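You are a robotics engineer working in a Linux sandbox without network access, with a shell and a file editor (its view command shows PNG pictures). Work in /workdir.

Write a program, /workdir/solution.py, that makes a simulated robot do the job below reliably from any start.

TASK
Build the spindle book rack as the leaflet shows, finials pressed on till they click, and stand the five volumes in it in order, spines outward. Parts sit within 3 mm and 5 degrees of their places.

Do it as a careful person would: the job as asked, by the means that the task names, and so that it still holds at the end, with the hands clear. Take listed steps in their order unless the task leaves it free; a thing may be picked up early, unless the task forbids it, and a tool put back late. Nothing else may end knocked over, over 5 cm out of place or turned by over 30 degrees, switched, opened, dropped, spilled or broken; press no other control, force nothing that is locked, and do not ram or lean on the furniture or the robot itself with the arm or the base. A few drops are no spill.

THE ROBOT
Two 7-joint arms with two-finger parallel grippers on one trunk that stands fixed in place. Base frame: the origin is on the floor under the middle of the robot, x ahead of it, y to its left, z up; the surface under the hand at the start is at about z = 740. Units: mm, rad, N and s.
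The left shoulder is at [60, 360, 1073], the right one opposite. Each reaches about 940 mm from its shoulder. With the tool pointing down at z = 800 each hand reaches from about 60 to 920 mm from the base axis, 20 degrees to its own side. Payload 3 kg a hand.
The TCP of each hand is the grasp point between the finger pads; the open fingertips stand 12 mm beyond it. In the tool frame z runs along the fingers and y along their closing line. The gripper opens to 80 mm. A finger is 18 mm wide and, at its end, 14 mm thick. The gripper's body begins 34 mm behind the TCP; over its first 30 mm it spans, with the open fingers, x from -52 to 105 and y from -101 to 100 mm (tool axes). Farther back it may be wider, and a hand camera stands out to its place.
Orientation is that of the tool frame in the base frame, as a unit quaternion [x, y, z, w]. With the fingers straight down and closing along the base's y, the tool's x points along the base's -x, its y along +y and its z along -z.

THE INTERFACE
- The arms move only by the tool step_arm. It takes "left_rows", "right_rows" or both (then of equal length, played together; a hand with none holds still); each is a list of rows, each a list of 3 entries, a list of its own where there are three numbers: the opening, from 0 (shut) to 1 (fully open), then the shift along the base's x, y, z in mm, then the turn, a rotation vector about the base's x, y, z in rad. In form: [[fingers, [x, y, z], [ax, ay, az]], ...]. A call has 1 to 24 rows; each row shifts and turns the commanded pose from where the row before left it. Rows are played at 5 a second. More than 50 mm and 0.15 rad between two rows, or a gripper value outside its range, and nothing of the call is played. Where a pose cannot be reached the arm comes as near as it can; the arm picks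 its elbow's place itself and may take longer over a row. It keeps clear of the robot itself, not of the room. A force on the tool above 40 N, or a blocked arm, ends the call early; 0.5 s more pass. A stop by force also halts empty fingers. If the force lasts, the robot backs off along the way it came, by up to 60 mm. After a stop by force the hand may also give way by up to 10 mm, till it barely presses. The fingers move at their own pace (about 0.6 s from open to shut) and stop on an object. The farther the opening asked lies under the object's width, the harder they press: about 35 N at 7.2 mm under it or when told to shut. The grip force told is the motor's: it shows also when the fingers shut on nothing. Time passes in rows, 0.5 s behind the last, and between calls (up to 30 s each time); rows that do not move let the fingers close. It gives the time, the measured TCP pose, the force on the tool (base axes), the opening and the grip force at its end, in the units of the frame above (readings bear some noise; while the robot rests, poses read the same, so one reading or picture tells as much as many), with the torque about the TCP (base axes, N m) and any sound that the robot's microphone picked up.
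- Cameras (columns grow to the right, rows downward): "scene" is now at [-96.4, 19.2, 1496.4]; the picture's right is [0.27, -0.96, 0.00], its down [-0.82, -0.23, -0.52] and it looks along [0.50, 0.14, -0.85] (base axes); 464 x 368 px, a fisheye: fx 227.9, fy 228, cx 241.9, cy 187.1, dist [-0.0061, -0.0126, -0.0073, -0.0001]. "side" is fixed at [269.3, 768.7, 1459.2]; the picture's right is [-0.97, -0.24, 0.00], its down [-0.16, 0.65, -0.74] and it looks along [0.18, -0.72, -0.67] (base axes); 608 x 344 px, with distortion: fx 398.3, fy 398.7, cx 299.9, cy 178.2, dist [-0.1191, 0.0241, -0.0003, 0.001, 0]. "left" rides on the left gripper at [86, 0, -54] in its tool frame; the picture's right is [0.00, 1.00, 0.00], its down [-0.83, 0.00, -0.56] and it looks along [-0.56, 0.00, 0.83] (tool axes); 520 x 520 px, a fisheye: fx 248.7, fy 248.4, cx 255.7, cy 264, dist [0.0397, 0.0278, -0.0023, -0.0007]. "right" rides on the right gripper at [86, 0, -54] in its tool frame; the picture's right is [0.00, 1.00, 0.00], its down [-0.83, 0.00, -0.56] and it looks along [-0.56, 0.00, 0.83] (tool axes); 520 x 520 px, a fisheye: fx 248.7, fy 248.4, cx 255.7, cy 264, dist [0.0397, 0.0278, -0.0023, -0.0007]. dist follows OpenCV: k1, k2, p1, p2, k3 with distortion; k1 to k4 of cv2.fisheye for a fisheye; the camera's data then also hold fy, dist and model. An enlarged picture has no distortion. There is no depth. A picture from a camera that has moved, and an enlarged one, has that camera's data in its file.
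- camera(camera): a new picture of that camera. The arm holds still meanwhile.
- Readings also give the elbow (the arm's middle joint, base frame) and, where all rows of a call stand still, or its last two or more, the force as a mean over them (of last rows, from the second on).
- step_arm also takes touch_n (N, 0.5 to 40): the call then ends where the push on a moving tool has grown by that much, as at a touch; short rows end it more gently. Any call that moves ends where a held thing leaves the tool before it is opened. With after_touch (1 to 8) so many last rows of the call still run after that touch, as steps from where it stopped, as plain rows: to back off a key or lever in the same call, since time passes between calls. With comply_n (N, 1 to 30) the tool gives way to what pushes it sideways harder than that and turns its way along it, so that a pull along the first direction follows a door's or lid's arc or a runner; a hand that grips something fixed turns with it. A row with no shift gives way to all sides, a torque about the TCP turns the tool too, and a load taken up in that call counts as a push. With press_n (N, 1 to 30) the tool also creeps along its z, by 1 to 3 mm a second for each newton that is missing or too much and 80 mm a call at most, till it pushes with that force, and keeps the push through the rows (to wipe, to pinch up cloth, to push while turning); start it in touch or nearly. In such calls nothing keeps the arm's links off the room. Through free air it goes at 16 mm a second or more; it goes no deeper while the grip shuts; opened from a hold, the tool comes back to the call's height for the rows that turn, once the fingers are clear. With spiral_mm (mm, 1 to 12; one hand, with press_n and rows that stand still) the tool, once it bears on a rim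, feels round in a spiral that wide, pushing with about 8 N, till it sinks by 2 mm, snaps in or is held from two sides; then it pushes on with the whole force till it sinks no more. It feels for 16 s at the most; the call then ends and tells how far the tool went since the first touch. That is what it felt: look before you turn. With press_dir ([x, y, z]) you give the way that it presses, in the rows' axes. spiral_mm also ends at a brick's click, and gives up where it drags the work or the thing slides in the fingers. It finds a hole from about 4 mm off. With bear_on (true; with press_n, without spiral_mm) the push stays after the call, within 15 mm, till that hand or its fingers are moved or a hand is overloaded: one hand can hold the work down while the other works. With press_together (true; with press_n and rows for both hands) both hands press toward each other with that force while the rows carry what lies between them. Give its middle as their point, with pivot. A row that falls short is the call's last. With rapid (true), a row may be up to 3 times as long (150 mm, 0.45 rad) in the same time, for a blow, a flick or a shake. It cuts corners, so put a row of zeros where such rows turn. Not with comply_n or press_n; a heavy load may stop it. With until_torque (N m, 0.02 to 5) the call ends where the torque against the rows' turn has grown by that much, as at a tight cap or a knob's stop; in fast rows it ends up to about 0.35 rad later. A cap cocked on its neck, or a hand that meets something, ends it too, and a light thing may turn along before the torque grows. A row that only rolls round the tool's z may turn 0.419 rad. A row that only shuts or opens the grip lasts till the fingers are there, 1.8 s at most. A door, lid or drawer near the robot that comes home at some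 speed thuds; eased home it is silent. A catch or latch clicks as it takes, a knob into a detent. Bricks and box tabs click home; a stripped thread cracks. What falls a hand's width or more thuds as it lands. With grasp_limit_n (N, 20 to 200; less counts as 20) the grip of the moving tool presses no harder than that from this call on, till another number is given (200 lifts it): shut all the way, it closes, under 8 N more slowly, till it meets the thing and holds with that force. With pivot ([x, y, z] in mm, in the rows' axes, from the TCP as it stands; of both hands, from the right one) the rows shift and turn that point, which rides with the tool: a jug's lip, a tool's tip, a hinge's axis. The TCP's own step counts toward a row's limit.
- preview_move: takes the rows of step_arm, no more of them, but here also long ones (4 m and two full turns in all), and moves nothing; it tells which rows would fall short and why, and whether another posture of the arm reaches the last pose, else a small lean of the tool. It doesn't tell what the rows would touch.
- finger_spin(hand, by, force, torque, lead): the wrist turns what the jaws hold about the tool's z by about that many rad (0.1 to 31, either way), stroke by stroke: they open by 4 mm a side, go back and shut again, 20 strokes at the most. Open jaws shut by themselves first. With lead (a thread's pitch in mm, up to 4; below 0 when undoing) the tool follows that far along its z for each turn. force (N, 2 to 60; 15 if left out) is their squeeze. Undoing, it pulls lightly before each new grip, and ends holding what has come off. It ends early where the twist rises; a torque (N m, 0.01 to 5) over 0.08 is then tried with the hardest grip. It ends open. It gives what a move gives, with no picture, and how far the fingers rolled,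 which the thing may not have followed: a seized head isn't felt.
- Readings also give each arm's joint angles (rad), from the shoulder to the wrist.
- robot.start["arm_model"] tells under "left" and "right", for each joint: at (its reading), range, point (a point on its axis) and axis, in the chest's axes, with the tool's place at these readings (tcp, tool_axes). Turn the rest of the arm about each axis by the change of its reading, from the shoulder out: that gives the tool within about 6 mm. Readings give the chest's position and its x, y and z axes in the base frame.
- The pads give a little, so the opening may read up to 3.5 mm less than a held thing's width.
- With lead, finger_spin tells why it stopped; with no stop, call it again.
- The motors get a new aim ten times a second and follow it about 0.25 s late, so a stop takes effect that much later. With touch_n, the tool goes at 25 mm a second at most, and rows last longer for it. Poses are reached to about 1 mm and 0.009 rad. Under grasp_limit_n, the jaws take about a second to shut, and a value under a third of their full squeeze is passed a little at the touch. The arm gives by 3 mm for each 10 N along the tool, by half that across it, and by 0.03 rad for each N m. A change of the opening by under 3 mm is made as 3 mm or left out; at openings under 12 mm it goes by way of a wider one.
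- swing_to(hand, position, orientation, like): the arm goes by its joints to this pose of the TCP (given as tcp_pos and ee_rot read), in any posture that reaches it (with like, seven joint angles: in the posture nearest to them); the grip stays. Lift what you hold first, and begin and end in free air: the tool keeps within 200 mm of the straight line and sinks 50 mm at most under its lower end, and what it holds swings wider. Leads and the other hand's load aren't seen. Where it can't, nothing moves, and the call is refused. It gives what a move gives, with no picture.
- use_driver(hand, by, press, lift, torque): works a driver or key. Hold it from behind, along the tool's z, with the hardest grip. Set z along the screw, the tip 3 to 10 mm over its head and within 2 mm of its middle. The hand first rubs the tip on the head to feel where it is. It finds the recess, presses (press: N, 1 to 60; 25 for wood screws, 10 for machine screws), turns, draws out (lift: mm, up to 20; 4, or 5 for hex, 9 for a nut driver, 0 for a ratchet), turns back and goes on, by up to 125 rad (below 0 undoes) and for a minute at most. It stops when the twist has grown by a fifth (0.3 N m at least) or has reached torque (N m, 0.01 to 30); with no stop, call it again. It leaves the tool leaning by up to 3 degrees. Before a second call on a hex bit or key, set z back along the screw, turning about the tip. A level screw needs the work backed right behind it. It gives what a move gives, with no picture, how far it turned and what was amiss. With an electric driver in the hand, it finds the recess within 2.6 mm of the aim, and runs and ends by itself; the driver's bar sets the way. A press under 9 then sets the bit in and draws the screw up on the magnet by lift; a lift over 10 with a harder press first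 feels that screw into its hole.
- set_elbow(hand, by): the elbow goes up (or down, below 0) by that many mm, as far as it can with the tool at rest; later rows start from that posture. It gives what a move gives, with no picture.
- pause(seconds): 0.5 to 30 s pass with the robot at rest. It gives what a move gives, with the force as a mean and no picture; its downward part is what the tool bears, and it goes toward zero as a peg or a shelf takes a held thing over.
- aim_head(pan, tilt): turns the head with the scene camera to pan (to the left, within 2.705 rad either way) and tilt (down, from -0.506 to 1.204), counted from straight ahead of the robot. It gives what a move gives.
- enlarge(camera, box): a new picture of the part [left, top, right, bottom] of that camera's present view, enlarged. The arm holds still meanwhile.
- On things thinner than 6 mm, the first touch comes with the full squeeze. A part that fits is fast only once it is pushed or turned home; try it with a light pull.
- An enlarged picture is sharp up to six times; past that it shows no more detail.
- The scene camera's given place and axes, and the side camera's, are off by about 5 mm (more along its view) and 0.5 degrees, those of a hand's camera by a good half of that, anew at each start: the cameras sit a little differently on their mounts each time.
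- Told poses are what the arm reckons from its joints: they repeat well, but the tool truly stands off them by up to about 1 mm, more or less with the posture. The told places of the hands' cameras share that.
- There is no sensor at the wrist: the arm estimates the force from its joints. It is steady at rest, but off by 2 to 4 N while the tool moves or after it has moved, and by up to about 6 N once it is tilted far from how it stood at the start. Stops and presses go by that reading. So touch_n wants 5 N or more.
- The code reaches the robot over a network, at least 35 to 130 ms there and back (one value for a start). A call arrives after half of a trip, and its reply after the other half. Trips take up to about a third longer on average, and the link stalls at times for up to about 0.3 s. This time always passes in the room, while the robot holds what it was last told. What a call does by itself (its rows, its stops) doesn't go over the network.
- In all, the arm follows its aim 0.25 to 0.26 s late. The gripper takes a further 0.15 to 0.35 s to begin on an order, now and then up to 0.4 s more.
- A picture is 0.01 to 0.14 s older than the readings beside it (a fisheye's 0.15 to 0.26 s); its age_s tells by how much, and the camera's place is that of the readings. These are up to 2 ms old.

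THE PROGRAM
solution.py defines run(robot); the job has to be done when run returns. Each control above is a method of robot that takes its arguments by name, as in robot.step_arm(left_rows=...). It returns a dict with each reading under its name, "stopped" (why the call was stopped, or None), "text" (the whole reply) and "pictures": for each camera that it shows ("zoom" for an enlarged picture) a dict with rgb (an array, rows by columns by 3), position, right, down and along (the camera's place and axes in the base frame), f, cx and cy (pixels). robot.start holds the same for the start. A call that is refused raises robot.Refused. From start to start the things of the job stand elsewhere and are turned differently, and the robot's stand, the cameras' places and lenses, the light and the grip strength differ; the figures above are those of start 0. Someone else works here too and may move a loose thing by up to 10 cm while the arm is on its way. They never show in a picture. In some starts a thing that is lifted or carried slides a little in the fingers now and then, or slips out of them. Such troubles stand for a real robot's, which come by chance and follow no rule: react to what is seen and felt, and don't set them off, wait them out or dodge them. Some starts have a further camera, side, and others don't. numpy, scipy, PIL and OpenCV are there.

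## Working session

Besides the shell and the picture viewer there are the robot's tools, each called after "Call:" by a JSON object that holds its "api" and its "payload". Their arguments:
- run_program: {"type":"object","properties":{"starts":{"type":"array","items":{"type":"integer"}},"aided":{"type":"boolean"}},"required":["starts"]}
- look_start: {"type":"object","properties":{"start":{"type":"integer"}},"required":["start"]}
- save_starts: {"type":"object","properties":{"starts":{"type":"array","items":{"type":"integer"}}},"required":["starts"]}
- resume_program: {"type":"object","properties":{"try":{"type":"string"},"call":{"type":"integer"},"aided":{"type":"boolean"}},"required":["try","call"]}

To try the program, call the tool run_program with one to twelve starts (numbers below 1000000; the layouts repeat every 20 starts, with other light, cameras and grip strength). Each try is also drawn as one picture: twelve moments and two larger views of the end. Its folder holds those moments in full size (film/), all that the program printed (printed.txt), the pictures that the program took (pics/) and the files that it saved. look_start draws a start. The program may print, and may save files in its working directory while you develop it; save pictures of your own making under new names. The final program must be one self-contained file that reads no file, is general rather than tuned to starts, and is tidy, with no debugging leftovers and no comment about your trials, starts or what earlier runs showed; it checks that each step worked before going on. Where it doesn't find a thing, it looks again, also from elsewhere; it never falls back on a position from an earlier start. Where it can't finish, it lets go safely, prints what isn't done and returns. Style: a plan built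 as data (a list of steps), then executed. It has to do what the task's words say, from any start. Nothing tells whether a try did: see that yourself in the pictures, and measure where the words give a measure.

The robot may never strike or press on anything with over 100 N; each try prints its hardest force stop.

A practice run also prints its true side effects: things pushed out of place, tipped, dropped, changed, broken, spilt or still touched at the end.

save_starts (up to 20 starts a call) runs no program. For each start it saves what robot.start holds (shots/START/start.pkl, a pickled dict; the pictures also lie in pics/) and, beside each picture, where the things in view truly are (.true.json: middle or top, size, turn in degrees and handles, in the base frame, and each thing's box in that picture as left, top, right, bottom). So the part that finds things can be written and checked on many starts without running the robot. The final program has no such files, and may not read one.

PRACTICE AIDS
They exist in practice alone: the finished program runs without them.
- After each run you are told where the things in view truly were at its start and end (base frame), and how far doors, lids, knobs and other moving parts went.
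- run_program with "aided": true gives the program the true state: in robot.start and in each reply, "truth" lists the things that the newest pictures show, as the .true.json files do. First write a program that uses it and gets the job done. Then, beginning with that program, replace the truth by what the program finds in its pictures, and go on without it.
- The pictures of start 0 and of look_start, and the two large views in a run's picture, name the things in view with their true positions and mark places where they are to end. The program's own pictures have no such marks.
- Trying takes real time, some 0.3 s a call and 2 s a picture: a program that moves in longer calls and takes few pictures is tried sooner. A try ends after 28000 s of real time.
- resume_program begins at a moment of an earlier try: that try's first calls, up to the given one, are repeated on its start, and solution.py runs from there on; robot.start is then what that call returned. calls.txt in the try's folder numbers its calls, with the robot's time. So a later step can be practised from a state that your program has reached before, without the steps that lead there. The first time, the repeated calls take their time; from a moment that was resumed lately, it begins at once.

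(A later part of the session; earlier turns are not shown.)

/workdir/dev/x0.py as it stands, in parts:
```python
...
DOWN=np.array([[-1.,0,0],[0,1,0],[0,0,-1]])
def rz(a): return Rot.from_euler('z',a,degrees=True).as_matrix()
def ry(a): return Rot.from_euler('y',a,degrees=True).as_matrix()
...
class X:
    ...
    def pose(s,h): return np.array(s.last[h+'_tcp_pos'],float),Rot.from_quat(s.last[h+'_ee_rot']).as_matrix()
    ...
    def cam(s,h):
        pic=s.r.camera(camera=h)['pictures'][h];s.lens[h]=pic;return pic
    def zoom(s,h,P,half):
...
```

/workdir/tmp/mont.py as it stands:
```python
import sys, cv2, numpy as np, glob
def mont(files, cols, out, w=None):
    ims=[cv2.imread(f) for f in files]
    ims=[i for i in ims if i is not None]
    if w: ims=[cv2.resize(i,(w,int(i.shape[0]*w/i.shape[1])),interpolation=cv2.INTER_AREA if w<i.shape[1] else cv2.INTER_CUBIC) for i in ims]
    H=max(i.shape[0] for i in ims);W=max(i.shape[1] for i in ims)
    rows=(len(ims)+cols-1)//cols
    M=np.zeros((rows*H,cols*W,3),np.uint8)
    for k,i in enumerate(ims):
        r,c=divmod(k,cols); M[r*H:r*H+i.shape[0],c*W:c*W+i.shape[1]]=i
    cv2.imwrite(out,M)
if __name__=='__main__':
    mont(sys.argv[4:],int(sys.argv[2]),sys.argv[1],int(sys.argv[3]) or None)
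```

Call:
{"api": "run_program", "payload": {"starts": [4]}}

```text
start 4: the program ran to its end; ended at 44 s after 45 calls; force stops 0; side effects: none; picture: runs/007_start4/film.png
truly, at the start (base frame, mm): rack base middle [531.0, 10.0, 757.0], turned -86.0 degrees; spindle middle [597.0, -169.0, 796.0], turned -6.0 degrees; spindle middle [592.0, -219.0, 796.0], turned -6.0 degrees; spindle middle [587.0, -268.0, 796.0], turned -6.0 degrees; spindle middle [582.0, -318.0, 796.0], turned -6.0 degrees; long rail middle [408.0, 46.0, 747.0], turned -85.0 degrees; short rail middle [321.0, 140.0, 747.0], turned 169.0 degrees; short rail middle [302.0, -346.0, 747.0], turned -7.0 degrees; divider middle [459.0, -204.0, 784.0], turned -90.0 degrees; divider middle [459.0, -252.0, 784.0], turned -90.0 degrees; divider middle [459.0, -300.0, 784.0], turned -90.0 degrees; divider middle [459.0, -348.0, 784.0], turned -90.0 degrees; red volume middle [557.0, 336.0, 817.0], turned -89.0 degrees; blue volume middle [424.0, 234.0, 817.0], turned -89.0 degrees; yellow volume middle [559.0, 270.0, 817.0], turned -89.0 degrees; green volume middle [561.0, 204.0, 817.0], turned -89.0 degrees
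truly, at the end (base frame, mm): rack base middle [531.0, 10.0, 757.0], turned -86.0 degrees; spindle middle [482.0, -95.0, 808.0], turned -6.0 degrees; spindle middle [592.0, -219.0, 796.0], turned -6.0 degrees; spindle middle [587.0, -268.0, 796.0], turned -6.0 degrees; spindle middle [582.0, -318.0, 796.0], turned -6.0 degrees; long rail middle [408.0, 46.0, 747.0], turned -85.0 degrees; short rail middle [321.0, 140.0, 747.0], turned 169.0 degrees; short rail middle [302.0, -346.0, 747.0], turned -7.0 degrees; divider middle [524.0, -10.0, 796.0], turned -86.0 degrees; divider middle [459.0, -252.0, 784.0], turned -90.0 degrees; divider middle [459.0, -300.0, 784.0], turned -90.0 degrees; divider middle [459.0, -348.0, 784.0], turned -90.0 degrees; red volume middle [557.0, 336.0, 817.0], turned -89.0 degrees; blue volume middle [424.0, 234.0, 817.0], turned -89.0 degrees; yellow volume middle [559.0, 270.0, 817.0], turned -89.0 degrees; green volume middle [561.0, 204.0, 817.0], turned -89.0 degrees
1373.9]
right_tcp_pos: [524.0, -10.2, 826.1]
right_ee_rot: [-0.032, 0.999, -0.002, 0.001]
right_contact_force: [-1.3, -0.4, 2.5]
right_ft_torque: [0.08, 0.0, 0.15]
right_finger_gap: 11.5
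right_finger_force: 44.5
right_joint angles: [0.408, 0.497, 0.232, 2.096, -0.211, 0.571, 0.728]
right_elbow: [254.9, -255.0, 1313.1]
right joints allow a turn about the tool's z of: [2.094, -4.887]
chest position: [-0.0, 0.1, 1072.8]
chest axes: [[1.0, 0.0, 0.0], [0.0, 1.0, 0.0], [0.0, 0.0, 1.0]]
head pan, tilt: [-0.126, 0.911]
stopped in row 15 (right hand): the force on the tool changed by as much as was asked; the commanded pose now lies on the row's line, as far along as the tool got
right go [524.  -10.2 826.1] err [0. 0. 0.] [ 0.0101 -0.0017  0.01  ] F [-1.3, -0.2, 1.6] gap 24.6 0.1 t 26.6 None []
right go [524.4 -10.  900. ] err [ 0.92  0.21 -0.5 ] [-0.0002  0.006  -0.0058] F [-0.1, 0.5, -0.9] gap 24.6 0.1 t 28.1 None []
right go [ 597. -169.  900.] err [-1.1  0.3  0.9] [-0.002 -0.002  0.004] F [-0.1, -0.2, 1.7] gap 24.6 0.0 t 29.7 None []
right go [ 597. -169.  840.] err [ 0.6 -0.5 -0.7] [-0.004 -0.002  0.002] F [-1.7, 0.3, 1.8] gap 24.6 0.0 t 31.3 None []
right go [ 597.6 -169.5  839.3] err [-0.1  0.1 -0.4] [ 0.    -0.    -0.008] F [-1.8, 0.2, 1.6] gap 6.9 45.2 t 32.5 None []
right go [ 597. -169.  900.] err [-0.4  0.  -0.1] [-0.002  0.004  0.   ] F [-1.6, 1.5, -0.1] gap 6.9 45.0 t 34.1 None []
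2.99 times; it has an f, cx and cy of its own [255.88387518 288.44664579]
right go [482.2 -95.2 900. ] err [-0.02  0.06 -0.5 ] [-0.002 -0.002  0.006] F [-0.8, -1.0, -0.5] gap 6.9 44.9 t 35.7 None []
right go [482.2 -95.2 872. ] err [0.48 0.46 1.2 ] [ 0.008 -0.006 -0.004] F [-2.1, -0.1, 0.3] gap 6.9 45.1 t 36.5 None []
6.34 times; it has an f, cx and cy of its own [253.93068473 245.87360063]
right go [482.2 -95.2 845. ] err [0.48 0.26 5.9 ] [-0.004  0.     0.006] F [-2.8, 0.1, 0.8] gap 6.9 45.2 t 40.1 stopped in row 15 (right hand): the force on the tool changed by as much as was asked; the commanded pose now lies on the row's line, as far along as the tool got []
right go [482.7 -94.9 850.9] err [0. 0. 0.] [0. 0. 0.] F [-2.5, 0.4, -0.4] gap 23.9 0.0 t 41.3 None []
right go [482.2 -95.2 900. ] err [-0.32  0.06  0.1 ] [-0.002  0.008 -0.004] F [-0.5, 1.1, -0.7] gap 23.9 0.1 t 42.6 None []
right go [590. -80. 900.] err [-0.3  0.   0.4] [0.0013 0.0033 0.0043] F [-2.7, 1.2, 1.8] gap 23.9 0.1 t 43.9 None []
4.49 times; it has an f, cx and cy of its own [236.54500746 240.42101634]
```

```bash
cd /workdir; head -32 runs/007_start4/printed.txt | cut -c1-220; ls runs/007_start4/pics | grep png | tr '\n' ' '; python3 tmp/mont.py tmp/a.png 3 520 $(ls runs/007_start4/pics/*zoom.png)
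```

```text
left go [ 400.  450. 1100.] err [-0.4 -0.5 -0.5] [-0.004 -0.002 -0.002] F [-0.2, -0.3, 1.2] gap 80.0 0.0 t 1.8 None []
right go [ 459. -204.  880.] err [-0.1  0.4  1. ] [-0.002  0.002 -0.002] F [-3.7, -0.4, -1.1] gap 32.1 0.0 t 3.6 None []
  cam off [ 85.41   0.32 -53.83] [-0.5632  0.001   0.8265]
right go [ 459. -204.  880.] err [ 0.8 -0.4 -0.8] [ 0.     0.004 -0.002] F [-3.5, 0.7, 0.0] gap 32.1 0.1 t 4.4 None []
right go [ 459. -204.  880.] err [-0.6  0.9  0.5] [-0.002 -0.006 -0.002] F [-3.3, 0.5, -0.4] gap 32.1 0.1 t 5.2 None []
right go [ 459. -204.  880.] err [ 0.5 -0.5 -0.7] [0.    0.004 0.006] F [-3.5, -0.1, 0.2] gap 32.1 0.0 t 6.0 None []
  cam off [ 85.42   0.11 -53.96] [-5.639e-01  3.000e-04  8.259e-01]
0.2 [459.7, -204.4, 879.4] [-0.003, 1.0, 0.0, -0.001] 6.9
0.2 [459.6, -204.4, 879.4] [-0.003, 1.0, 0.0, -0.001] 7.7
0.2 [459.6, -204.4, 879.4] [-0.003, 1.0, 0.0, -0.001] 8.4
0.5 [460.5, -204.4, 879.2] [-0.003, 1.0, 0.0, -0.002] 9.2
0.5 [460.6, -204.3, 879.3] [-0.003, 1.0, 0.0, -0.001] 10.0
-0.5 [460.6, -204.3, 879.3] [-0.003, 1.0, 0.0, -0.001] 10.8
-0.5 [459.7, -204.3, 879.3] [-0.003, 1.0, 0.0, -0.001] 11.6
-1 [458.7, -204.3, 879.6] [-0.003, 1.0, 0.0, -0.001] 12.4
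0 [458.6, -204.3, 879.6] [-0.003, 1.0, 0.0, -0.001] 13.2
0 [458.6, -204.3, 879.5] [-0.003, 1.0, 0.0, -0.001] 14.0
right go [ 459. -204.  814.] err [ 0.2 -0.5 -0.3] [ 0.002 -0.004  0.002] F [-0.9, 2.6, 2.5] gap 32.1 0.1 t 15.5 None []
right go [ 459.2 -204.5  813.7] err [-0.1  0.   0.2] [0.002 0.    0.   ] F [-1.1, 2.4, 2.5] gap 11.5 44.9 t 16.7 None []
  cam off [ 85.58   0.49 -53.84] [-0.5628 -0.0011  0.8266]
right go [ 459. -204.  880.] err [0.2 0.4 0.5] [-0.004  0.004 -0.008] F [-1.6, 0.7, -1.6] gap 11.5 44.7 t 18.4 None []
2.05 times; it has an f, cx and cy of its own [254.70517248 282.12259607]
right go [524.4 -10.  880. ] err [ 0.42  0.21 -0.4 ] [ 0.0061 -0.0018  0.0102] F [-1.8, 1.8, 1.5] gap 11.5 45.2 t 20.6 None []
right go [524.4 -10.  850. ] err [-0.48  0.31 -0.2 ] [-0.004  -0.0001 -0.0058] F [-1.8, 0.9, 1.8] gap 11.5 44.8 t 21.6 None []
6.09 times; it has an f, cx and cy of its own [260.58098011 208.49783346]
right go [524.4 -10.  820. ] err [-0.38 -0.19  6.1 ] [-0.0039 -0.0021 -0.0058] F [-1.3, -0.4, 2.5] gap 11.5 44.5 t 25.4 stopped in row 15 (right hand): the force on the tool changed by as much as was asked; the commanded
time_s: 25.4
left_tcp_pos: [400.0, 449.1, 1099.8]
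left_ee_rot: [0.0, 1.0, 0.0, 0.0]
left_contact_force: [0.4, -0.4, -0.3]
left_ft_torque: [-0.03, 0.18, 0.08]
left_finger_gap: 80.0
000_left.png 000_right.png 000_scene.png 000_side.png 003_right.png 008_right.png 023_right.png 025_right.png 026_zoom.png 029_right.png 030_zoom.png 041_right.png 042_zoom.png 045_zoom.png 050_right.png 052_zoom.png 
```

View /workdir/tmp/a.png

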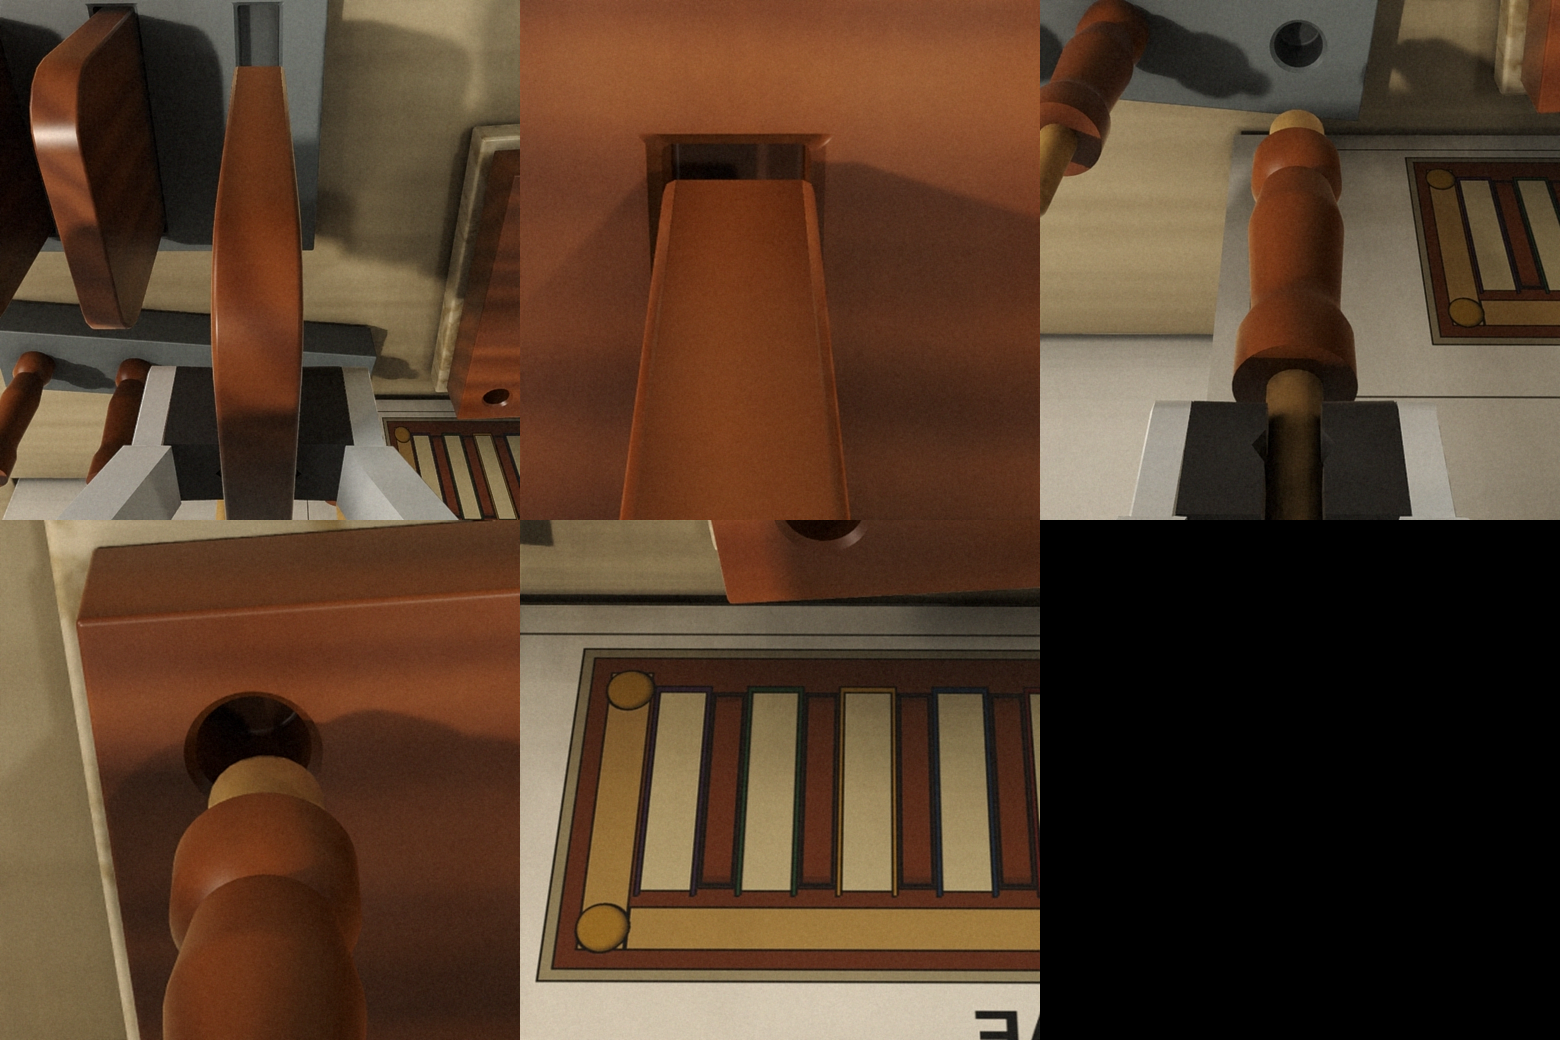

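```bash
cd /workdir
cat > dev/x1.py <<'E'
class Y(X):
    def __init__(s,robot):
        X.__init__(s,robot);s.c={h:s.pose(h) for h in s.g}
        for h in s.g:
            if s.last[h+'_finger_force']>10: s.g[h]=0
    def go(s,h,p=None,R=None,g=None,mm=40,rad=0.14,**kw):
        p0,R0=s.c[h]
        p=p0 if p is None else np.array(p,float);R=R0 if R is None else R
        if g is not None:s.g[h]=g
        rv=Rot.from_matrix(R@R0.T).as_rotvec()
        n=max(1,int(np.ceil(max(np.linalg.norm(p-p0)/mm,np.linalg.norm(rv)/rad))))
        rows=[[s.g[h],((p-p0)/n).tolist(),(rv/n).tolist()]]*n
        for i in range(0,n,24):
            r=s.r.step_arm(**{h+'_rows':rows[i:i+24]},**kw);s.last=r
            if r['stopped']:break
        p1,R1=s.pose(h)
        s.c[h]=(p,R)
        if r['stopped'] or 'press_n' in kw:
            d=(p-p0);L=np.linalg.norm(d)
            s.c[h]=(p0+d*((p1-p0)@d)/L**2,R) if L>0 and 'press_n' not in kw else (p1,R)
        extra=[l for l in r['text'].split('\n') if ':' not in l or l.startswith('sound') or 'click' in l or 'short' in l]
        if r['stopped'] or g is not None or extra or kw or np.linalg.norm(p1-p)>2: print(h[0],np.round(p,1),'err',np.round(p1-p,1),'F',r[h+'_contact_force'],'gap',r[h+'_finger_gap'],'t',r['time_s'],(r['stopped'] or '')[:40],extra)
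        return r
def T(robot,name):
    return [t for t in robot.start['truth'] if t['name']==name]
B=np.array([531,10,0.]);Rb=rz(-86)
def W(u,v,z): return B+Rb@[u,v,z]
def Z(p,z): return np.array([p[0],p[1],z],float)
E
cat dev/x0.py dev/x1.py > solution.py; cat >> solution.py <<'E'
def run(robot):
    x=Y(robot)
    x.go('left',[400,450,1100])
    h='right';Rd=rz(4)@DOWN
    for y,u in zip((-204,-252,-300,-348),(-58.5,-19.5,19.5,58.5)):
        s=[459,y]
        x.go(h,Z(s,890),DOWN,g=.35);x.go(h,Z(s,818),mm=15);x.go(h,g=0);x.go(h,Z(s,925),mm=20)
        x.go(h,W(u,-8,925),Rd);x.go(h,W(u,-8,852),mm=20);x.go(h,W(u,-8,826),mm=3,touch_n=8)
        x.go(h,g=.3);x.go(h,W(u,-8,900))
    for s,(u,v) in zip(([597,-169],[592,-219],[587,-268],[582,-318]),((-101.5,56),(-101.5,-56),(101.5,56),(101.5,-56))):
        x.go(h,Z(s,900),DOWN,g=.3);x.go(h,Z(s,844),mm=15);x.go(h,g=0);x.go(h,Z(s,950),mm=20)
        x.go(h,W(u,v,950));x.go(h,W(u,v,876),mm=20);x.go(h,W(u,v,860),mm=3,touch_n=8)
        x.go(h,g=.3);x.go(h,W(u,v,920))
    # long rail
    s=np.array([408,46,0])+rz(-85)@[20,0,0]
    R=rz(-85)@DOWN
    x.go(h,Z(s,950),R,g=.45);x.go(h,Z(s,800));x.cam(h);x.go(h,Z(s,755),mm=10);x.go(h,g=0);x.go(h,Z(s,920),mm=20)
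    x.cam(h);x.zoom(h,Z(s,912)+rz(-85)@[-121,0,0],45)
    x.go('left',[330,150,1000],ry(-25)@DOWN)
    x.cam('left')
E
```

```text
(no output)
```

Call:
{"api": "run_program", "payload": {"starts": [4]}}

```text
start 4: the program crashed; ended at 127 s after 81 calls; force stops 1, the hardest at 51 N; side effects: none; picture: runs/008_start4/film.png
truly, at the start (base frame, mm): rack base middle [531.0, 10.0, 757.0], turned -86.0 degrees; spindle middle [597.0, -169.0, 796.0], turned -6.0 degrees; spindle middle [592.0, -219.0, 796.0], turned -6.0 degrees; spindle middle [587.0, -268.0, 796.0], turned -6.0 degrees; spindle middle [582.0, -318.0, 796.0], turned -6.0 degrees; long rail middle [408.0, 46.0, 747.0], turned -85.0 degrees; short rail middle [321.0, 140.0, 747.0], turned 169.0 degrees; short rail middle [302.0, -346.0, 747.0], turned -7.0 degrees; divider middle [459.0, -204.0, 784.0], turned -90.0 degrees; divider middle [459.0, -252.0, 784.0], turned -90.0 degrees; divider middle [459.0, -300.0, 784.0], turned -90.0 degrees; divider middle [459.0, -348.0, 784.0], turned -90.0 degrees; red volume middle [557.0, 336.0, 817.0], turned -89.0 degrees; blue volume middle [424.0, 234.0, 817.0], turned -89.0 degrees; yellow volume middle [559.0, 270.0, 817.0], turned -89.0 degrees; green volume middle [561.0, 204.0, 817.0], turned -89.0 degrees
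truly, at the end (base frame, mm): rack base middle [531.0, 10.0, 757.0], turned -86.0 degrees; spindle middle [579.0, 116.0, 808.0], turned -6.0 degrees; spindle middle [468.0, 108.0, 808.0], turned -6.0 degrees; spindle middle [593.0, -88.0, 808.0], turned -6.0 degrees; spindle middle [482.0, -95.0, 808.0], turned -6.0 degrees; long rail middle [408.0, 46.0, 747.0], turned -85.0 degrees; short rail middle [321.0, 140.0, 747.0], turned 169.0 degrees; short rail middle [302.0, -346.0, 747.0], turned -7.0 degrees; divider middle [519.0, 68.0, 796.0], turned -86.0 degrees; divider middle [521.0, 30.0, 796.0], turned -86.0 degrees; divider middle [524.0, -10.0, 796.0], turned -86.0 degrees; divider middle [522.0, -50.0, 802.0], turned -86.0 degrees; red volume middle [557.0, 336.0, 817.0], turned -89.0 degrees; blue volume middle [424.0, 234.0, 817.0], turned -89.0 degrees; yellow volume middle [559.0, 270.0, 817.0], turned -89.0 degrees; green volume middle [561.0, 204.0, 817.0], turned -89.0 degrees
.8, -0.5] gap 24.1 t 59.0  []
r [ 597. -169.  900.] err [-0.8  0.4  0.1] F [-1.7, -0.3, -0.3] gap 24.1 t 61.4  []
r [ 597. -169.  844.] err [-0.1  0.5 -0.2] F [-1.8, 2.4, 0.9] gap 6.7 t 64.0  []
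r [579.8 115.2 860. ] err [-0.3 -0.2 -0.6] F [-1.0, 0.0, 1.8] gap 6.7 t 71.1  []
r [579.8 115.2 860. ] err [-0.4  0.  -0.4] F [-0.7, 0.1, 1.9] gap 23.7 t 72.3  []
r [ 592. -219.  900.] err [-0.9  0.6  0.8] F [-2.0, 1.5, 1.7] gap 23.7 t 75.7  []
r [ 592. -219.  844.] err [-0.4  0.   0. ] F [-0.6, -0.6, 0.8] gap 6.7 t 78.2  []
r [468.1 107.3 860. ] err [-0.4  0.5  0.2] F [-1.8, 0.7, 1.1] gap 6.7 t 85.6  []
r [468.1 107.3 860. ] err [-0.5  0.5  0.2] F [-1.8, 0.6, 1.3] gap 23.7 t 86.8  []
r [ 587. -268.  900.] err [-0.6  1.2  0.4] F [-2.4, 0.4, 2.6] gap 23.7 t 90.3  []
r [ 587. -268.  844.] err [-0.5  0.8 -0.3] F [-1.5, 0.2, 2.2] gap 6.7 t 92.9  []
r [593.9 -87.3 860. ] err [-0.7  0.9 -0.4] F [0.2, -1.0, 1.1] gap 6.7 t 99.5  []
r [593.9 -87.3 860. ] err [-0.8  0.9 -0.3] F [0.2, -1.0, 1.3] gap 23.7 t 100.6  []
r [ 582. -318.  900.] err [-1.1  0.7  0.7] F [-1.6, 1.4, 0.6] gap 23.7 t 103.4  []
r [ 582. -318.  844.] err [-0.5  0.9  0.5] F [-2.0, -0.9, 1.6] gap 6.7 t 105.8  []
r [482.2 -95.2 860. ] err [-0.8  0.7 -0.1] F [-0.9, -0.1, 2.1] gap 6.7 t 112.7  []
r [482.2 -95.2 860. ] err [-0.7  0.7 -0.1] F [-0.7, -0.2, 2.1] gap 23.7 t 113.9  []
r [409.7  26.1 950. ] err [-0.8  0.5  0.4] F [-2.5, 0.0, 1.5] gap 35.7 t 120.4  []
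r [409.7  26.1 755. ] err [ 4.7  2.1 34.8] F [-1.2, 2.4, 3.0] gap 35.7 t 123.3 stopped in row 5 (right hand): the force []
r [409.7  26.1 789.8] err [3.8 2.8 1.1] F [-1.2, 1.6, 2.9] gap 0.0 t 124.7  []
r [409.7  26.1 920. ] err [2.7 1.9 1.1] F [-0.9, 1.2, -2.1] gap 0.0 t 126.7  []
Traceback (most recent call last):
  File "solution.py", line 90, in run
    x.cam(h);x.zoom(h,Z(s,912)+rz(-85)@[-121,0,0],45)
             ~~~~~~^^^^^^^^^^^^^^^^^^^^^^^^^^^^^^^^^^
  File "solution.py", line 42, in zoom
    r=s.r.enlarge(camera=h,box=[float(u[0]-half),float(u[1]-half),float(u[0]+half),float(u[1]+half)])
Refused: -69.96514531478101 is not a number from 0 to 520
```

```bash
cd /workdir; head -16 runs/008_start4/printed.txt | cut -c1-170; grep -n "" runs/008_start4/calls.txt | sed -n '72,80p'; ls runs/008_start4/film runs/008_start4/pics/*.png
```

```text
r [ 459. -204.  890.] err [-0.1  0.4  0.2] F [-3.5, -0.4, -1.0] gap 28.1 t 3.6  []
r [ 459. -204.  818.] err [ 0.3  0.2 -0.3] F [-1.7, 0.5, 1.1] gap 11.1 t 6.3  []
r [518.9  67.8 826. ] err [ 0.8  1.1 17.3] F [-1.3, 0.6, 1.5] gap 11.1 t 14.7 stopped in row 5 (right hand): the force []
r [518.9  67.8 843.3] err [0.7 0.1 0.2] F [-1.1, 0.9, 2.0] gap 24.1 t 15.8  []
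r [ 459. -252.  890.] err [ 0.6 -0.2  0. ] F [-1.9, 0.8, 0.1] gap 28.1 t 19.2  []
r [ 459. -252.  818.] err [0.4 0.6 0.2] F [-1.8, 2.4, 3.1] gap 11.3 t 22.0  []
r [521.7  28.9 826. ] err [ 0.2  1.1 17.4] F [-2.0, 0.4, -0.5] gap 11.3 t 28.9 stopped in row 5 (right hand): the force []
r [521.7  28.9 843.4] err [ 0.2 -0.1  0. ] F [-1.7, 0.0, 0.4] gap 24.4 t 29.9  []
r [ 459. -300.  890.] err [-0.6  0.3  0.1] F [-1.9, 2.5, 0.6] gap 28.3 t 33.5  []
r [ 459. -300.  818.] err [-0.1  0.8  0.2] F [-2.3, 0.1, 1.2] gap 11.3 t 36.2  []
r [524.4 -10.  826. ] err [-0.2  0.5 10.4] F [-0.6, 1.3, -0.3] gap 10.9 t 43.6 stopped in row 7 (right hand): the force []
r [524.4 -10.  836.4] err [-0.2  0.5  0. ] F [-0.6, 1.5, -0.2] gap 23.9 t 44.6  []
r [ 459. -348.  890.] err [-0.5 -0.2  0. ] F [-3.2, -0.4, 1.3] gap 27.9 t 48.0  []
r [ 459. -348.  818.] err [-0.5 -0.4  0.2] F [-0.8, 0.1, 3.1] gap 11.1 t 50.8  []
r [527.1 -48.9 826. ] err [-0.6 -0.2 18.1] F [-1.3, -0.9, -0.5] gap 11.1 t 57.8 stopped in row 6 (right hand): the force []
r [527.1 -48.9 844.1] err [-0.6 -0.2  0. ] F [-0.7, -0.8, -0.5] gap 24.1 t 59.0  []
72:72 113.9 s step_arm
73:73 114.9 s step_arm
74:74 120.4 s step_arm
75:75 121.8 s step_arm
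76:76 121.9 s camera
77:77 123.3 s step_arm
78:78 124.7 s step_arm
79:79 126.7 s step_arm
80:80 126.8 s camera
runs/008_start4/pics/000_left.png
runs/008_start4/pics/000_right.png
runs/008_start4/pics/000_scene.png
runs/008_start4/pics/000_side.png
runs/008_start4/pics/096_right.png
runs/008_start4/pics/100_right.png

runs/008_start4/film:
00_0s.png
01_11s.png
02_22s.png
03_33s.png
04_46s.png
05_56s.png
06_68s.png
07_80s.png
08_92s.png
09_103s.png
10_120s.png
11_127s.png
```

```bash
cd /workdir; python3 tmp/mont.py tmp/a.png 3 560 $(ls runs/008_start4/pics/*right.png | tail -2) runs/008_start4/film/05*
```

```text
(no output)
```

View /workdir/tmp/a.png

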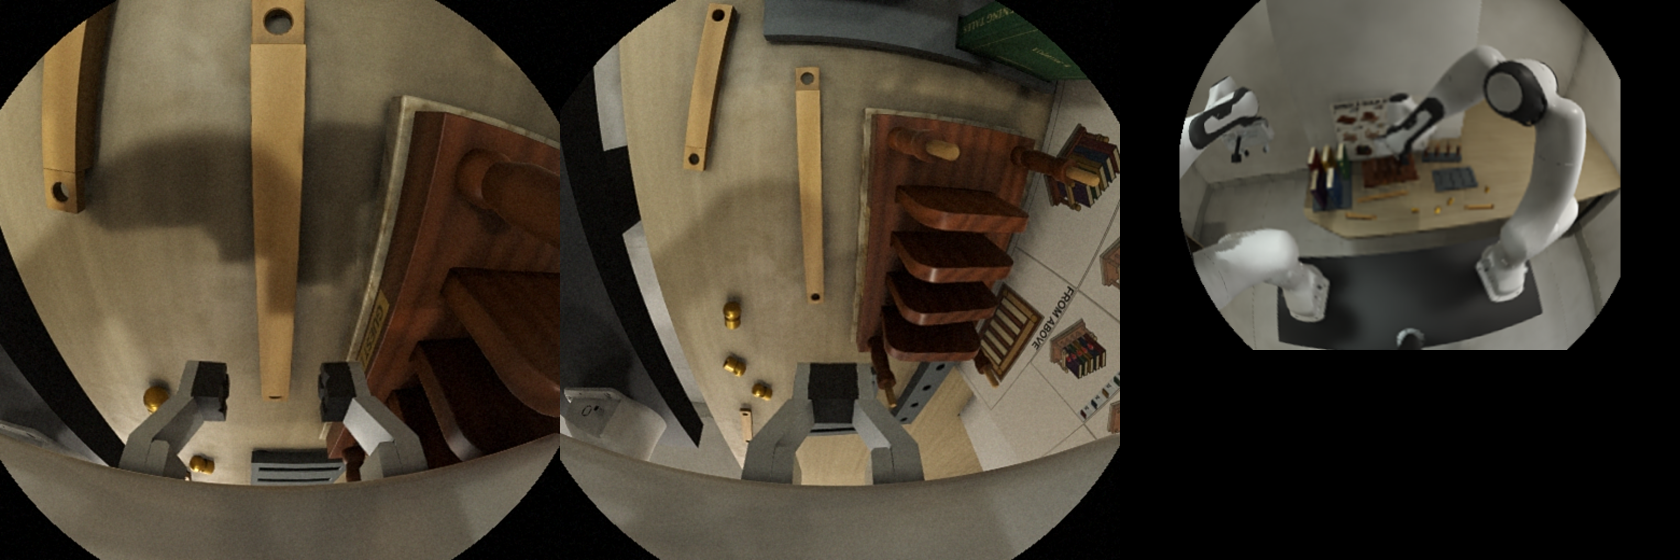

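```bash
cd /workdir
cat >> dev/x1.py <<'E'
def servo(x,h,p,R,steps=3,dz=2.0):
    """arrive at p from above, correcting the measured error on the way"""
    p=np.array(p,float);dp=np.zeros(3);dR=np.eye(3)
    for k in range(steps,-1,-1):
        want=p+[0,0,k*dz]
        x.go(h,want+dp,dR@R,mm=15)
        q,Q=x.pose(h);e=q-want;w=Rot.from_matrix(Q@R.T).as_rotvec()
        if k: dp-=0.7*e;dR=Rot.from_rotvec(-0.7*w).as_matrix()@dR
    print('  servo err',np.round(e,2),np.round(w,4))
def down(x,h,d,**kw):
    return x.go(h,x.c[h][0]-[0,0,d],mm=3,**kw)
E
cat dev/x0.py dev/x1.py > solution.py; cat >> solution.py <<'E'
def run(robot):
    x=Y(robot)
    x.go('left',[400,450,1100])
    h='right';Rd=rz(4)@DOWN
    s=np.array([408,46,0])+rz(-85)@[0,0,0]
    R=rz(-85)@DOWN
    x.go(h,Z(s,950),R,g=.4);x.go(h,Z(s,800));servo(x,h,Z(s,755),R);x.go(h,g=0);x.go(h,Z(s,900),mm=20)
    s=[420,-520]
    R=rz(-90)@DOWN
    x.go(h,Z(s,900),R);x.go(h,Z(s,765));down(x,h,12,touch_n=6);x.go(h,g=.4);x.go(h,Z(s,900))
    for y,u in zip((-204,-252,-300,-348),(-58.8,-19.6,19.6,58.8)):
        s=[459,y]
        x.go(h,Z(s,890),DOWN,g=.35);servo(x,h,Z(s,818),DOWN);x.go(h,g=0);x.go(h,Z(s,925),mm=20)
        x.go(h,W(u,-8,925),Rd);servo(x,h,W(u,-8,848),Rd);down(x,h,20,touch_n=8)
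        x.go(h,g=.3);x.go(h,W(u,-8,900))
    for s,(u,v) in zip(([597,-169],[592,-219],[587,-268],[582,-318]),((-101.5,56),(-101.5,-56),(101.5,56),(101.5,-56))):
        x.go(h,Z(s,900),DOWN,g=.3);x.go(h,Z(s,844),mm=15);x.go(h,g=0);x.go(h,Z(s,950),mm=20)
        x.go(h,W(u,v,950));x.go(h,W(u,v,876),mm=20);x.go(h,W(u,v,860),mm=3,touch_n=8)
        x.go(h,g=.3);x.go(h,W(u,v,920))
    s=[420,-520]
    x.go(h,Z(s,920),R,g=.4);x.go(h,Z(s,800));servo(x,h,Z(s,755),R);x.go(h,g=0);x.go(h,Z(s,920),mm=20)
    x.cam(h)
    x.go('left',[400,120,980],ry(-25)@DOWN)
    x.cam('left');x.zoom('left',W(101.5,56,850),30);x.zoom('left',W(-101.5,56,850),30);x.zoom('left',W(-101.5,-56,840),40)
    x.go('left',[400,450,1100],DOWN)
E
```

```text
(no output)
```

Call:
{"api": "run_program", "payload": {"starts": [4]}}

```text
start 4: the program ran to its end; ended at 170 s after 125 calls; force stops 3, the hardest at 47 N; side effects: rack back is still touched; picture: runs/009_start4/film.png
truly, at the start (base frame, mm): rack base middle [531.0, 10.0, 757.0], turned -86.0 degrees; spindle middle [597.0, -169.0, 796.0], turned -6.0 degrees; spindle middle [592.0, -219.0, 796.0], turned -6.0 degrees; spindle middle [587.0, -268.0, 796.0], turned -6.0 degrees; spindle middle [582.0, -318.0, 796.0], turned -6.0 degrees; long rail middle [408.0, 46.0, 747.0], turned -85.0 degrees; short rail middle [321.0, 140.0, 747.0], turned 169.0 degrees; short rail middle [302.0, -346.0, 747.0], turned -7.0 degrees; divider middle [459.0, -204.0, 784.0], turned -90.0 degrees; divider middle [459.0, -252.0, 784.0], turned -90.0 degrees; divider middle [459.0, -300.0, 784.0], turned -90.0 degrees; divider middle [459.0, -348.0, 784.0], turned -90.0 degrees; red volume middle [557.0, 336.0, 817.0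], turned -89.0 degrees; blue volume middle [424.0, 234.0, 817.0], turned -89.0 degrees; yellow volume middle [559.0, 270.0, 817.0], turned -89.0 degrees; green volume middle [561.0, 204.0, 817.0], turned -89.0 degrees
truly, at the end (base frame, mm): rack base middle [525.0, 46.0, 757.0], turned -86.0 degrees; spindle middle [579.0, 117.0, 822.0], turned -6.0 degrees; spindle middle [467.0, 109.0, 822.0], turned -6.0 degrees; spindle middle [594.0, -85.0, 788.0], turned -7.0 degrees; spindle middle [472.0, -166.0, 749.0], turned 90.0 degrees; long rail middle [422.0, -517.0, 911.0], turned -90.0 degrees; short rail middle [321.0, 140.0, 747.0], turned 169.0 degrees; short rail middle [302.0, -346.0, 747.0], turned -7.0 degrees; divider middle [517.0, 65.0, 804.0], turned -86.0 degrees; divider middle [520.0, -12.0, 780.0], turned -57.0 degrees; divider middle [524.0, 19.0, 792.0], turned 105.0 degrees; divider middle [528.0, -106.0, 763.0], turned 94.0 degrees; red volume middle [557.0, 336.0, 817.0], turned -89.0 degrees; blue volume middle [424.0, 234.0, 817.0], turned -89.0 degrees; yellow volume middle [559.0, 270.0, 817.0], turned -89.0 degrees; green volume middle [561.0, 204.0, 817.0], turned -89.0 degrees
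.1] F [-0.8, 1.9, -2.6] gap 23.7 t 126.7  []
r [ 587. -268.  900.] err [3.3 1.9 0.4] F [-0.7, 0.0, 0.8] gap 23.7 t 129.3  []
r [ 587. -268.  844.] err [ 3.1  1.4 -0.4] F [-2.3, 0.0, 2.1] gap 23.7 t 130.7  []
r [ 587. -268.  844.] err [ 3.2  1.3 -0.3] F [-2.1, -0.3, 1.8] gap 6.7 t 131.9  []
r [ 587. -268.  950.] err [2.7 1.8 0. ] F [-1.9, 1.1, 0.6] gap 6.7 t 133.7  []
r [593.9 -87.3 950. ] err [ 2.9  1.7 -0.1] F [-2.8, -0.8, -0.8] gap 6.7 t 135.3  []
r [593.9 -87.3 876. ] err [ 3.5  1.3 -0.5] F [-1.5, 0.1, 1.4] gap 6.7 t 136.7  []
r [593.9 -87.3 860. ] err [ 3.8  1.6 -0.1] F [-2.0, 0.7, 1.1] gap 6.7 t 138.4  []
r [593.9 -87.3 860. ] err [ 3.8  1.6 -0.1] F [-2.1, 0.7, 1.3] gap 23.7 t 139.6  []
r [593.9 -87.3 920. ] err [3.3 1.6 0.4] F [-2.7, 0.3, 0.4] gap 23.7 t 140.6  []
r [ 582. -318.  900.] err [ 3.1  1.2 -0.2] F [-1.4, 2.6, 1.3] gap 23.7 t 142.4  []
r [ 582. -318.  844.] err [ 3.2  1.9 -0.2] F [-0.9, 1.0, 2.1] gap 23.7 t 143.8  []
r [ 582. -318.  844.] err [ 3.3  1.6 -0.2] F [-0.9, 0.7, 1.9] gap 6.7 t 145.0  []
r [ 582. -318.  950.] err [3.  1.7 0. ] F [-0.4, 0.5, 0.1] gap 6.7 t 146.8  []
r [482.2 -95.2 950. ] err [2.5 1.8 0.1] F [-0.2, 0.8, 1.9] gap 6.7 t 148.7  []
r [482.2 -95.2 876. ] err [2.9 1.8 0.8] F [-2.8, -0.3, 1.5] gap 6.7 t 150.1  []
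r [482.2 -95.2 860. ] err [ 3.2  1.8 16.6] F [-2.9, -0.4, 2.5] gap 6.7 t 151.2 stopped in row 3 (right hand): the force []
r [482.2 -95.2 876.6] err [3.2 1.8 0. ] F [-2.8, -0.3, 1.1] gap 23.7 t 152.2  []
r [482.2 -95.2 920. ] err [ 2.4  2.  -0.3] F [-0.5, 1.7, 0.6] gap 23.7 t 153.2  []
r [ 420. -520.  920.] err [ 2.7  1.1 -0.6] F [-2.6, 0.6, 0.6] gap 31.7 t 156.2  []
r [ 420. -520.  800.] err [2.4 2.1 0.4] F [-2.3, -0.4, 1.9] gap 31.7 t 157.4  []
r [ 420. -520.  761.] err [ 2.6  1.4 -0.7] F [-2.5, 2.1, 1.6] gap 31.7 t 158.6  []
r [ 418.2 -521.   759.5] err [ 1.9  1.8 -0.2] F [-1.8, 2.2, 1.5] gap 31.7 t 159.3  []
r [ 418.1 -521.5  757.3] err [ 2.4  1.8 -0.7] F [-1.9, 2.3, 1.2] gap 31.7 t 160.4  []
r [ 417.8 -521.7  755.6] err [ 2.7  1.8 -0.1] F [-1.5, 2.2, 1.6] gap 31.7 t 161.2  []
  servo err [0.5 0.1 0.5] [ 0.0028  0.     -0.0071]
r [ 417.8 -521.7  755.6] err [2.7 1.8 0. ] F [-1.5, 2.1, 1.5] gap 17.0 t 162.3  []
r [ 420. -520.  920.] err [ 2.   1.9 -0.1] F [-4.0, 1.7, -1.5] gap 17.0 t 164.7  []
6.24 times; it has an f, cx and cy of its own [112.48002826 283.25137813]
7.80 times; it has an f, cx and cy of its own [251.54883297 280.74320032]
6.13 times; it has an f, cx and cy of its own [242.12405605 215.05948926]
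```

```bash
cd /workdir; head -34 runs/009_start4/printed.txt | cut -c1-170
```

```text
r [408.  46. 950.] err [-0.3 -0.2  0.2] F [-1.3, -1.1, 0.7] gap 32.1 t 6.1  []
  servo err [0.7 0.3 0.2] [ 0.0001 -0.0028 -0.001 ]
r [408.5  46.3 754.5] err [-0.1  0.1  0.8] F [-1.8, 1.0, -0.8] gap 17.0 t 12.2  []
r [ 420. -520.  753.] err [-0.5  0.4  2.4] F [-1.6, 1.1, 2.6] gap 17.0 t 21.1 stopped in row 4 (right hand): the force []
r [ 420.  -520.   755.4] err [-0.6  0.4  0. ] F [-1.5, 1.3, 1.9] gap 31.9 t 22.3  []
r [ 459. -204.  890.] err [-0.4 -0.1  0.3] F [-3.0, 0.4, -0.5] gap 27.9 t 26.7  []
  servo err [ 0.1 -0.3 -0.1] [0. 0. 0.]
r [ 459.8 -203.7  817.4] err [-0.9 -0.1  0. ] F [0.1, -0.7, 1.7] gap 11.1 t 31.8  []
  servo err [ 0.38 -0.1  -0.3 ] [-0.0021  0.0039  0.0022]
r [519.3  67.4 827.9] err [ 0.3  0.5 17.5] F [-1.5, -0.6, -0.2] gap 11.1 t 40.9 stopped in row 4 (right hand): the force []
r [519.3  67.4 845.4] err [ 0.3  0.5 -0.1] F [-1.6, -0.6, -0.5] gap 24.1 t 41.9  []
r [ 459. -252.  890.] err [-1.4  0.5 -0.3] F [-0.3, 0.8, 2.4] gap 28.1 t 45.3  []
  servo err [-0.2  0.1  0.5] [0.002 0.    0.   ]
r [ 459.6 -252.2  817.9] err [-0.9  0.2  0.6] F [-1.4, -0.7, 1.5] gap 11.1 t 50.5  []
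  servo err [-0.45 -0.09 -0.1 ] [-0.002  -0.0001 -0.0058]
r [522.5  28.8 828. ] err [-1.   0.4 18.5] F [0.1, -0.8, 0.5] gap 11.1 t 59.6 stopped in row 3 (right hand): the force []
r [522.5  28.8 846.5] err [-1.   0.4  0. ] F [-0.2, -0.9, 0.3] gap 24.1 t 60.5  []
r [ 459. -300.  890.] err [-1.7 -1.   0.2] F [-2.1, 1.7, 0.6] gap 28.1 t 63.9  []
r [ 460.3 -299.1  819.9] err [-1.7 -1.   0.1] F [-1.2, 0.4, 0.9] gap 28.1 t 67.1  []
  servo err [0.8 0.1 0.4] [0.002 0.    0.006]
r [ 460.6 -299.   817.9] err [-0.9 -1.   0.5] F [-2.2, -0.1, 1.7] gap 11.1 t 69.0  []
r [524.4 -10.1 854. ] err [-1.1 -0.6  4.1] F [-3.1, -0.3, 11.3] gap 11.1 t 74.6  []
r [525.1  -9.7 849.1] err [-1.4 -0.7  8.9] F [-7.0, -2.9, 23.6] gap 11.1 t 75.4  []
r [525.6  -9.5 842.9] err [-0.3 -0.8 15.2] F [-2.3, -1.4, 5.0] gap 11.1 t 76.4 stopped in row 1 (right hand): the force []
r [525.   -9.4 835.3] err [ 1.9 -0.5 20.4] F [-2.9, 0.3, -0.5] gap 11.3 t 77.5 stopped in row 2 (right hand): the force []
  servo err [2.51 0.21 7.7 ] [-0.0038 -0.0061 -0.0018]
r [524.5  -9.9 835.6] err [ 3.1  0.7 20. ] F [-2.0, 0.4, 2.1] gap 11.3 t 78.6 stopped in row 3 (right hand): the force []
r [524.5  -9.9 855.6] err [2.1 1.  0. ] F [-1.9, 0.5, 0.8] gap 24.4 t 79.8  []
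r [524.4 -10.1 900. ] err [ 2.3  0.5 -0.2] F [-2.7, -0.1, -1.5] gap 24.4 t 80.8  []
r [ 459. -348.  890.] err [2.  0.3 0.1] F [-0.8, 1.3, -1.2] gap 28.3 t 83.2  []
r [ 459. -348.  824.] err [2.2 1.1 0.1] F [-1.9, 0.6, 0.4] gap 28.3 t 84.7  []
r [ 457.5 -348.8  821.9] err [ 1.9  1.  -0. ] F [-1.4, 0.5, 0.4] gap 28.3 t 85.5  []
r [ 457.2 -348.9  820. ] err [2.2 0.8 0. ] F [-2.0, 0.7, 0.8] gap 28.3 t 86.3  []
r [ 456.9 -348.8  818. ] err [ 1.7  1.2 -0.2] F [-1.5, 2.2, -0.1] gap 28.3 t 87.1  []
```

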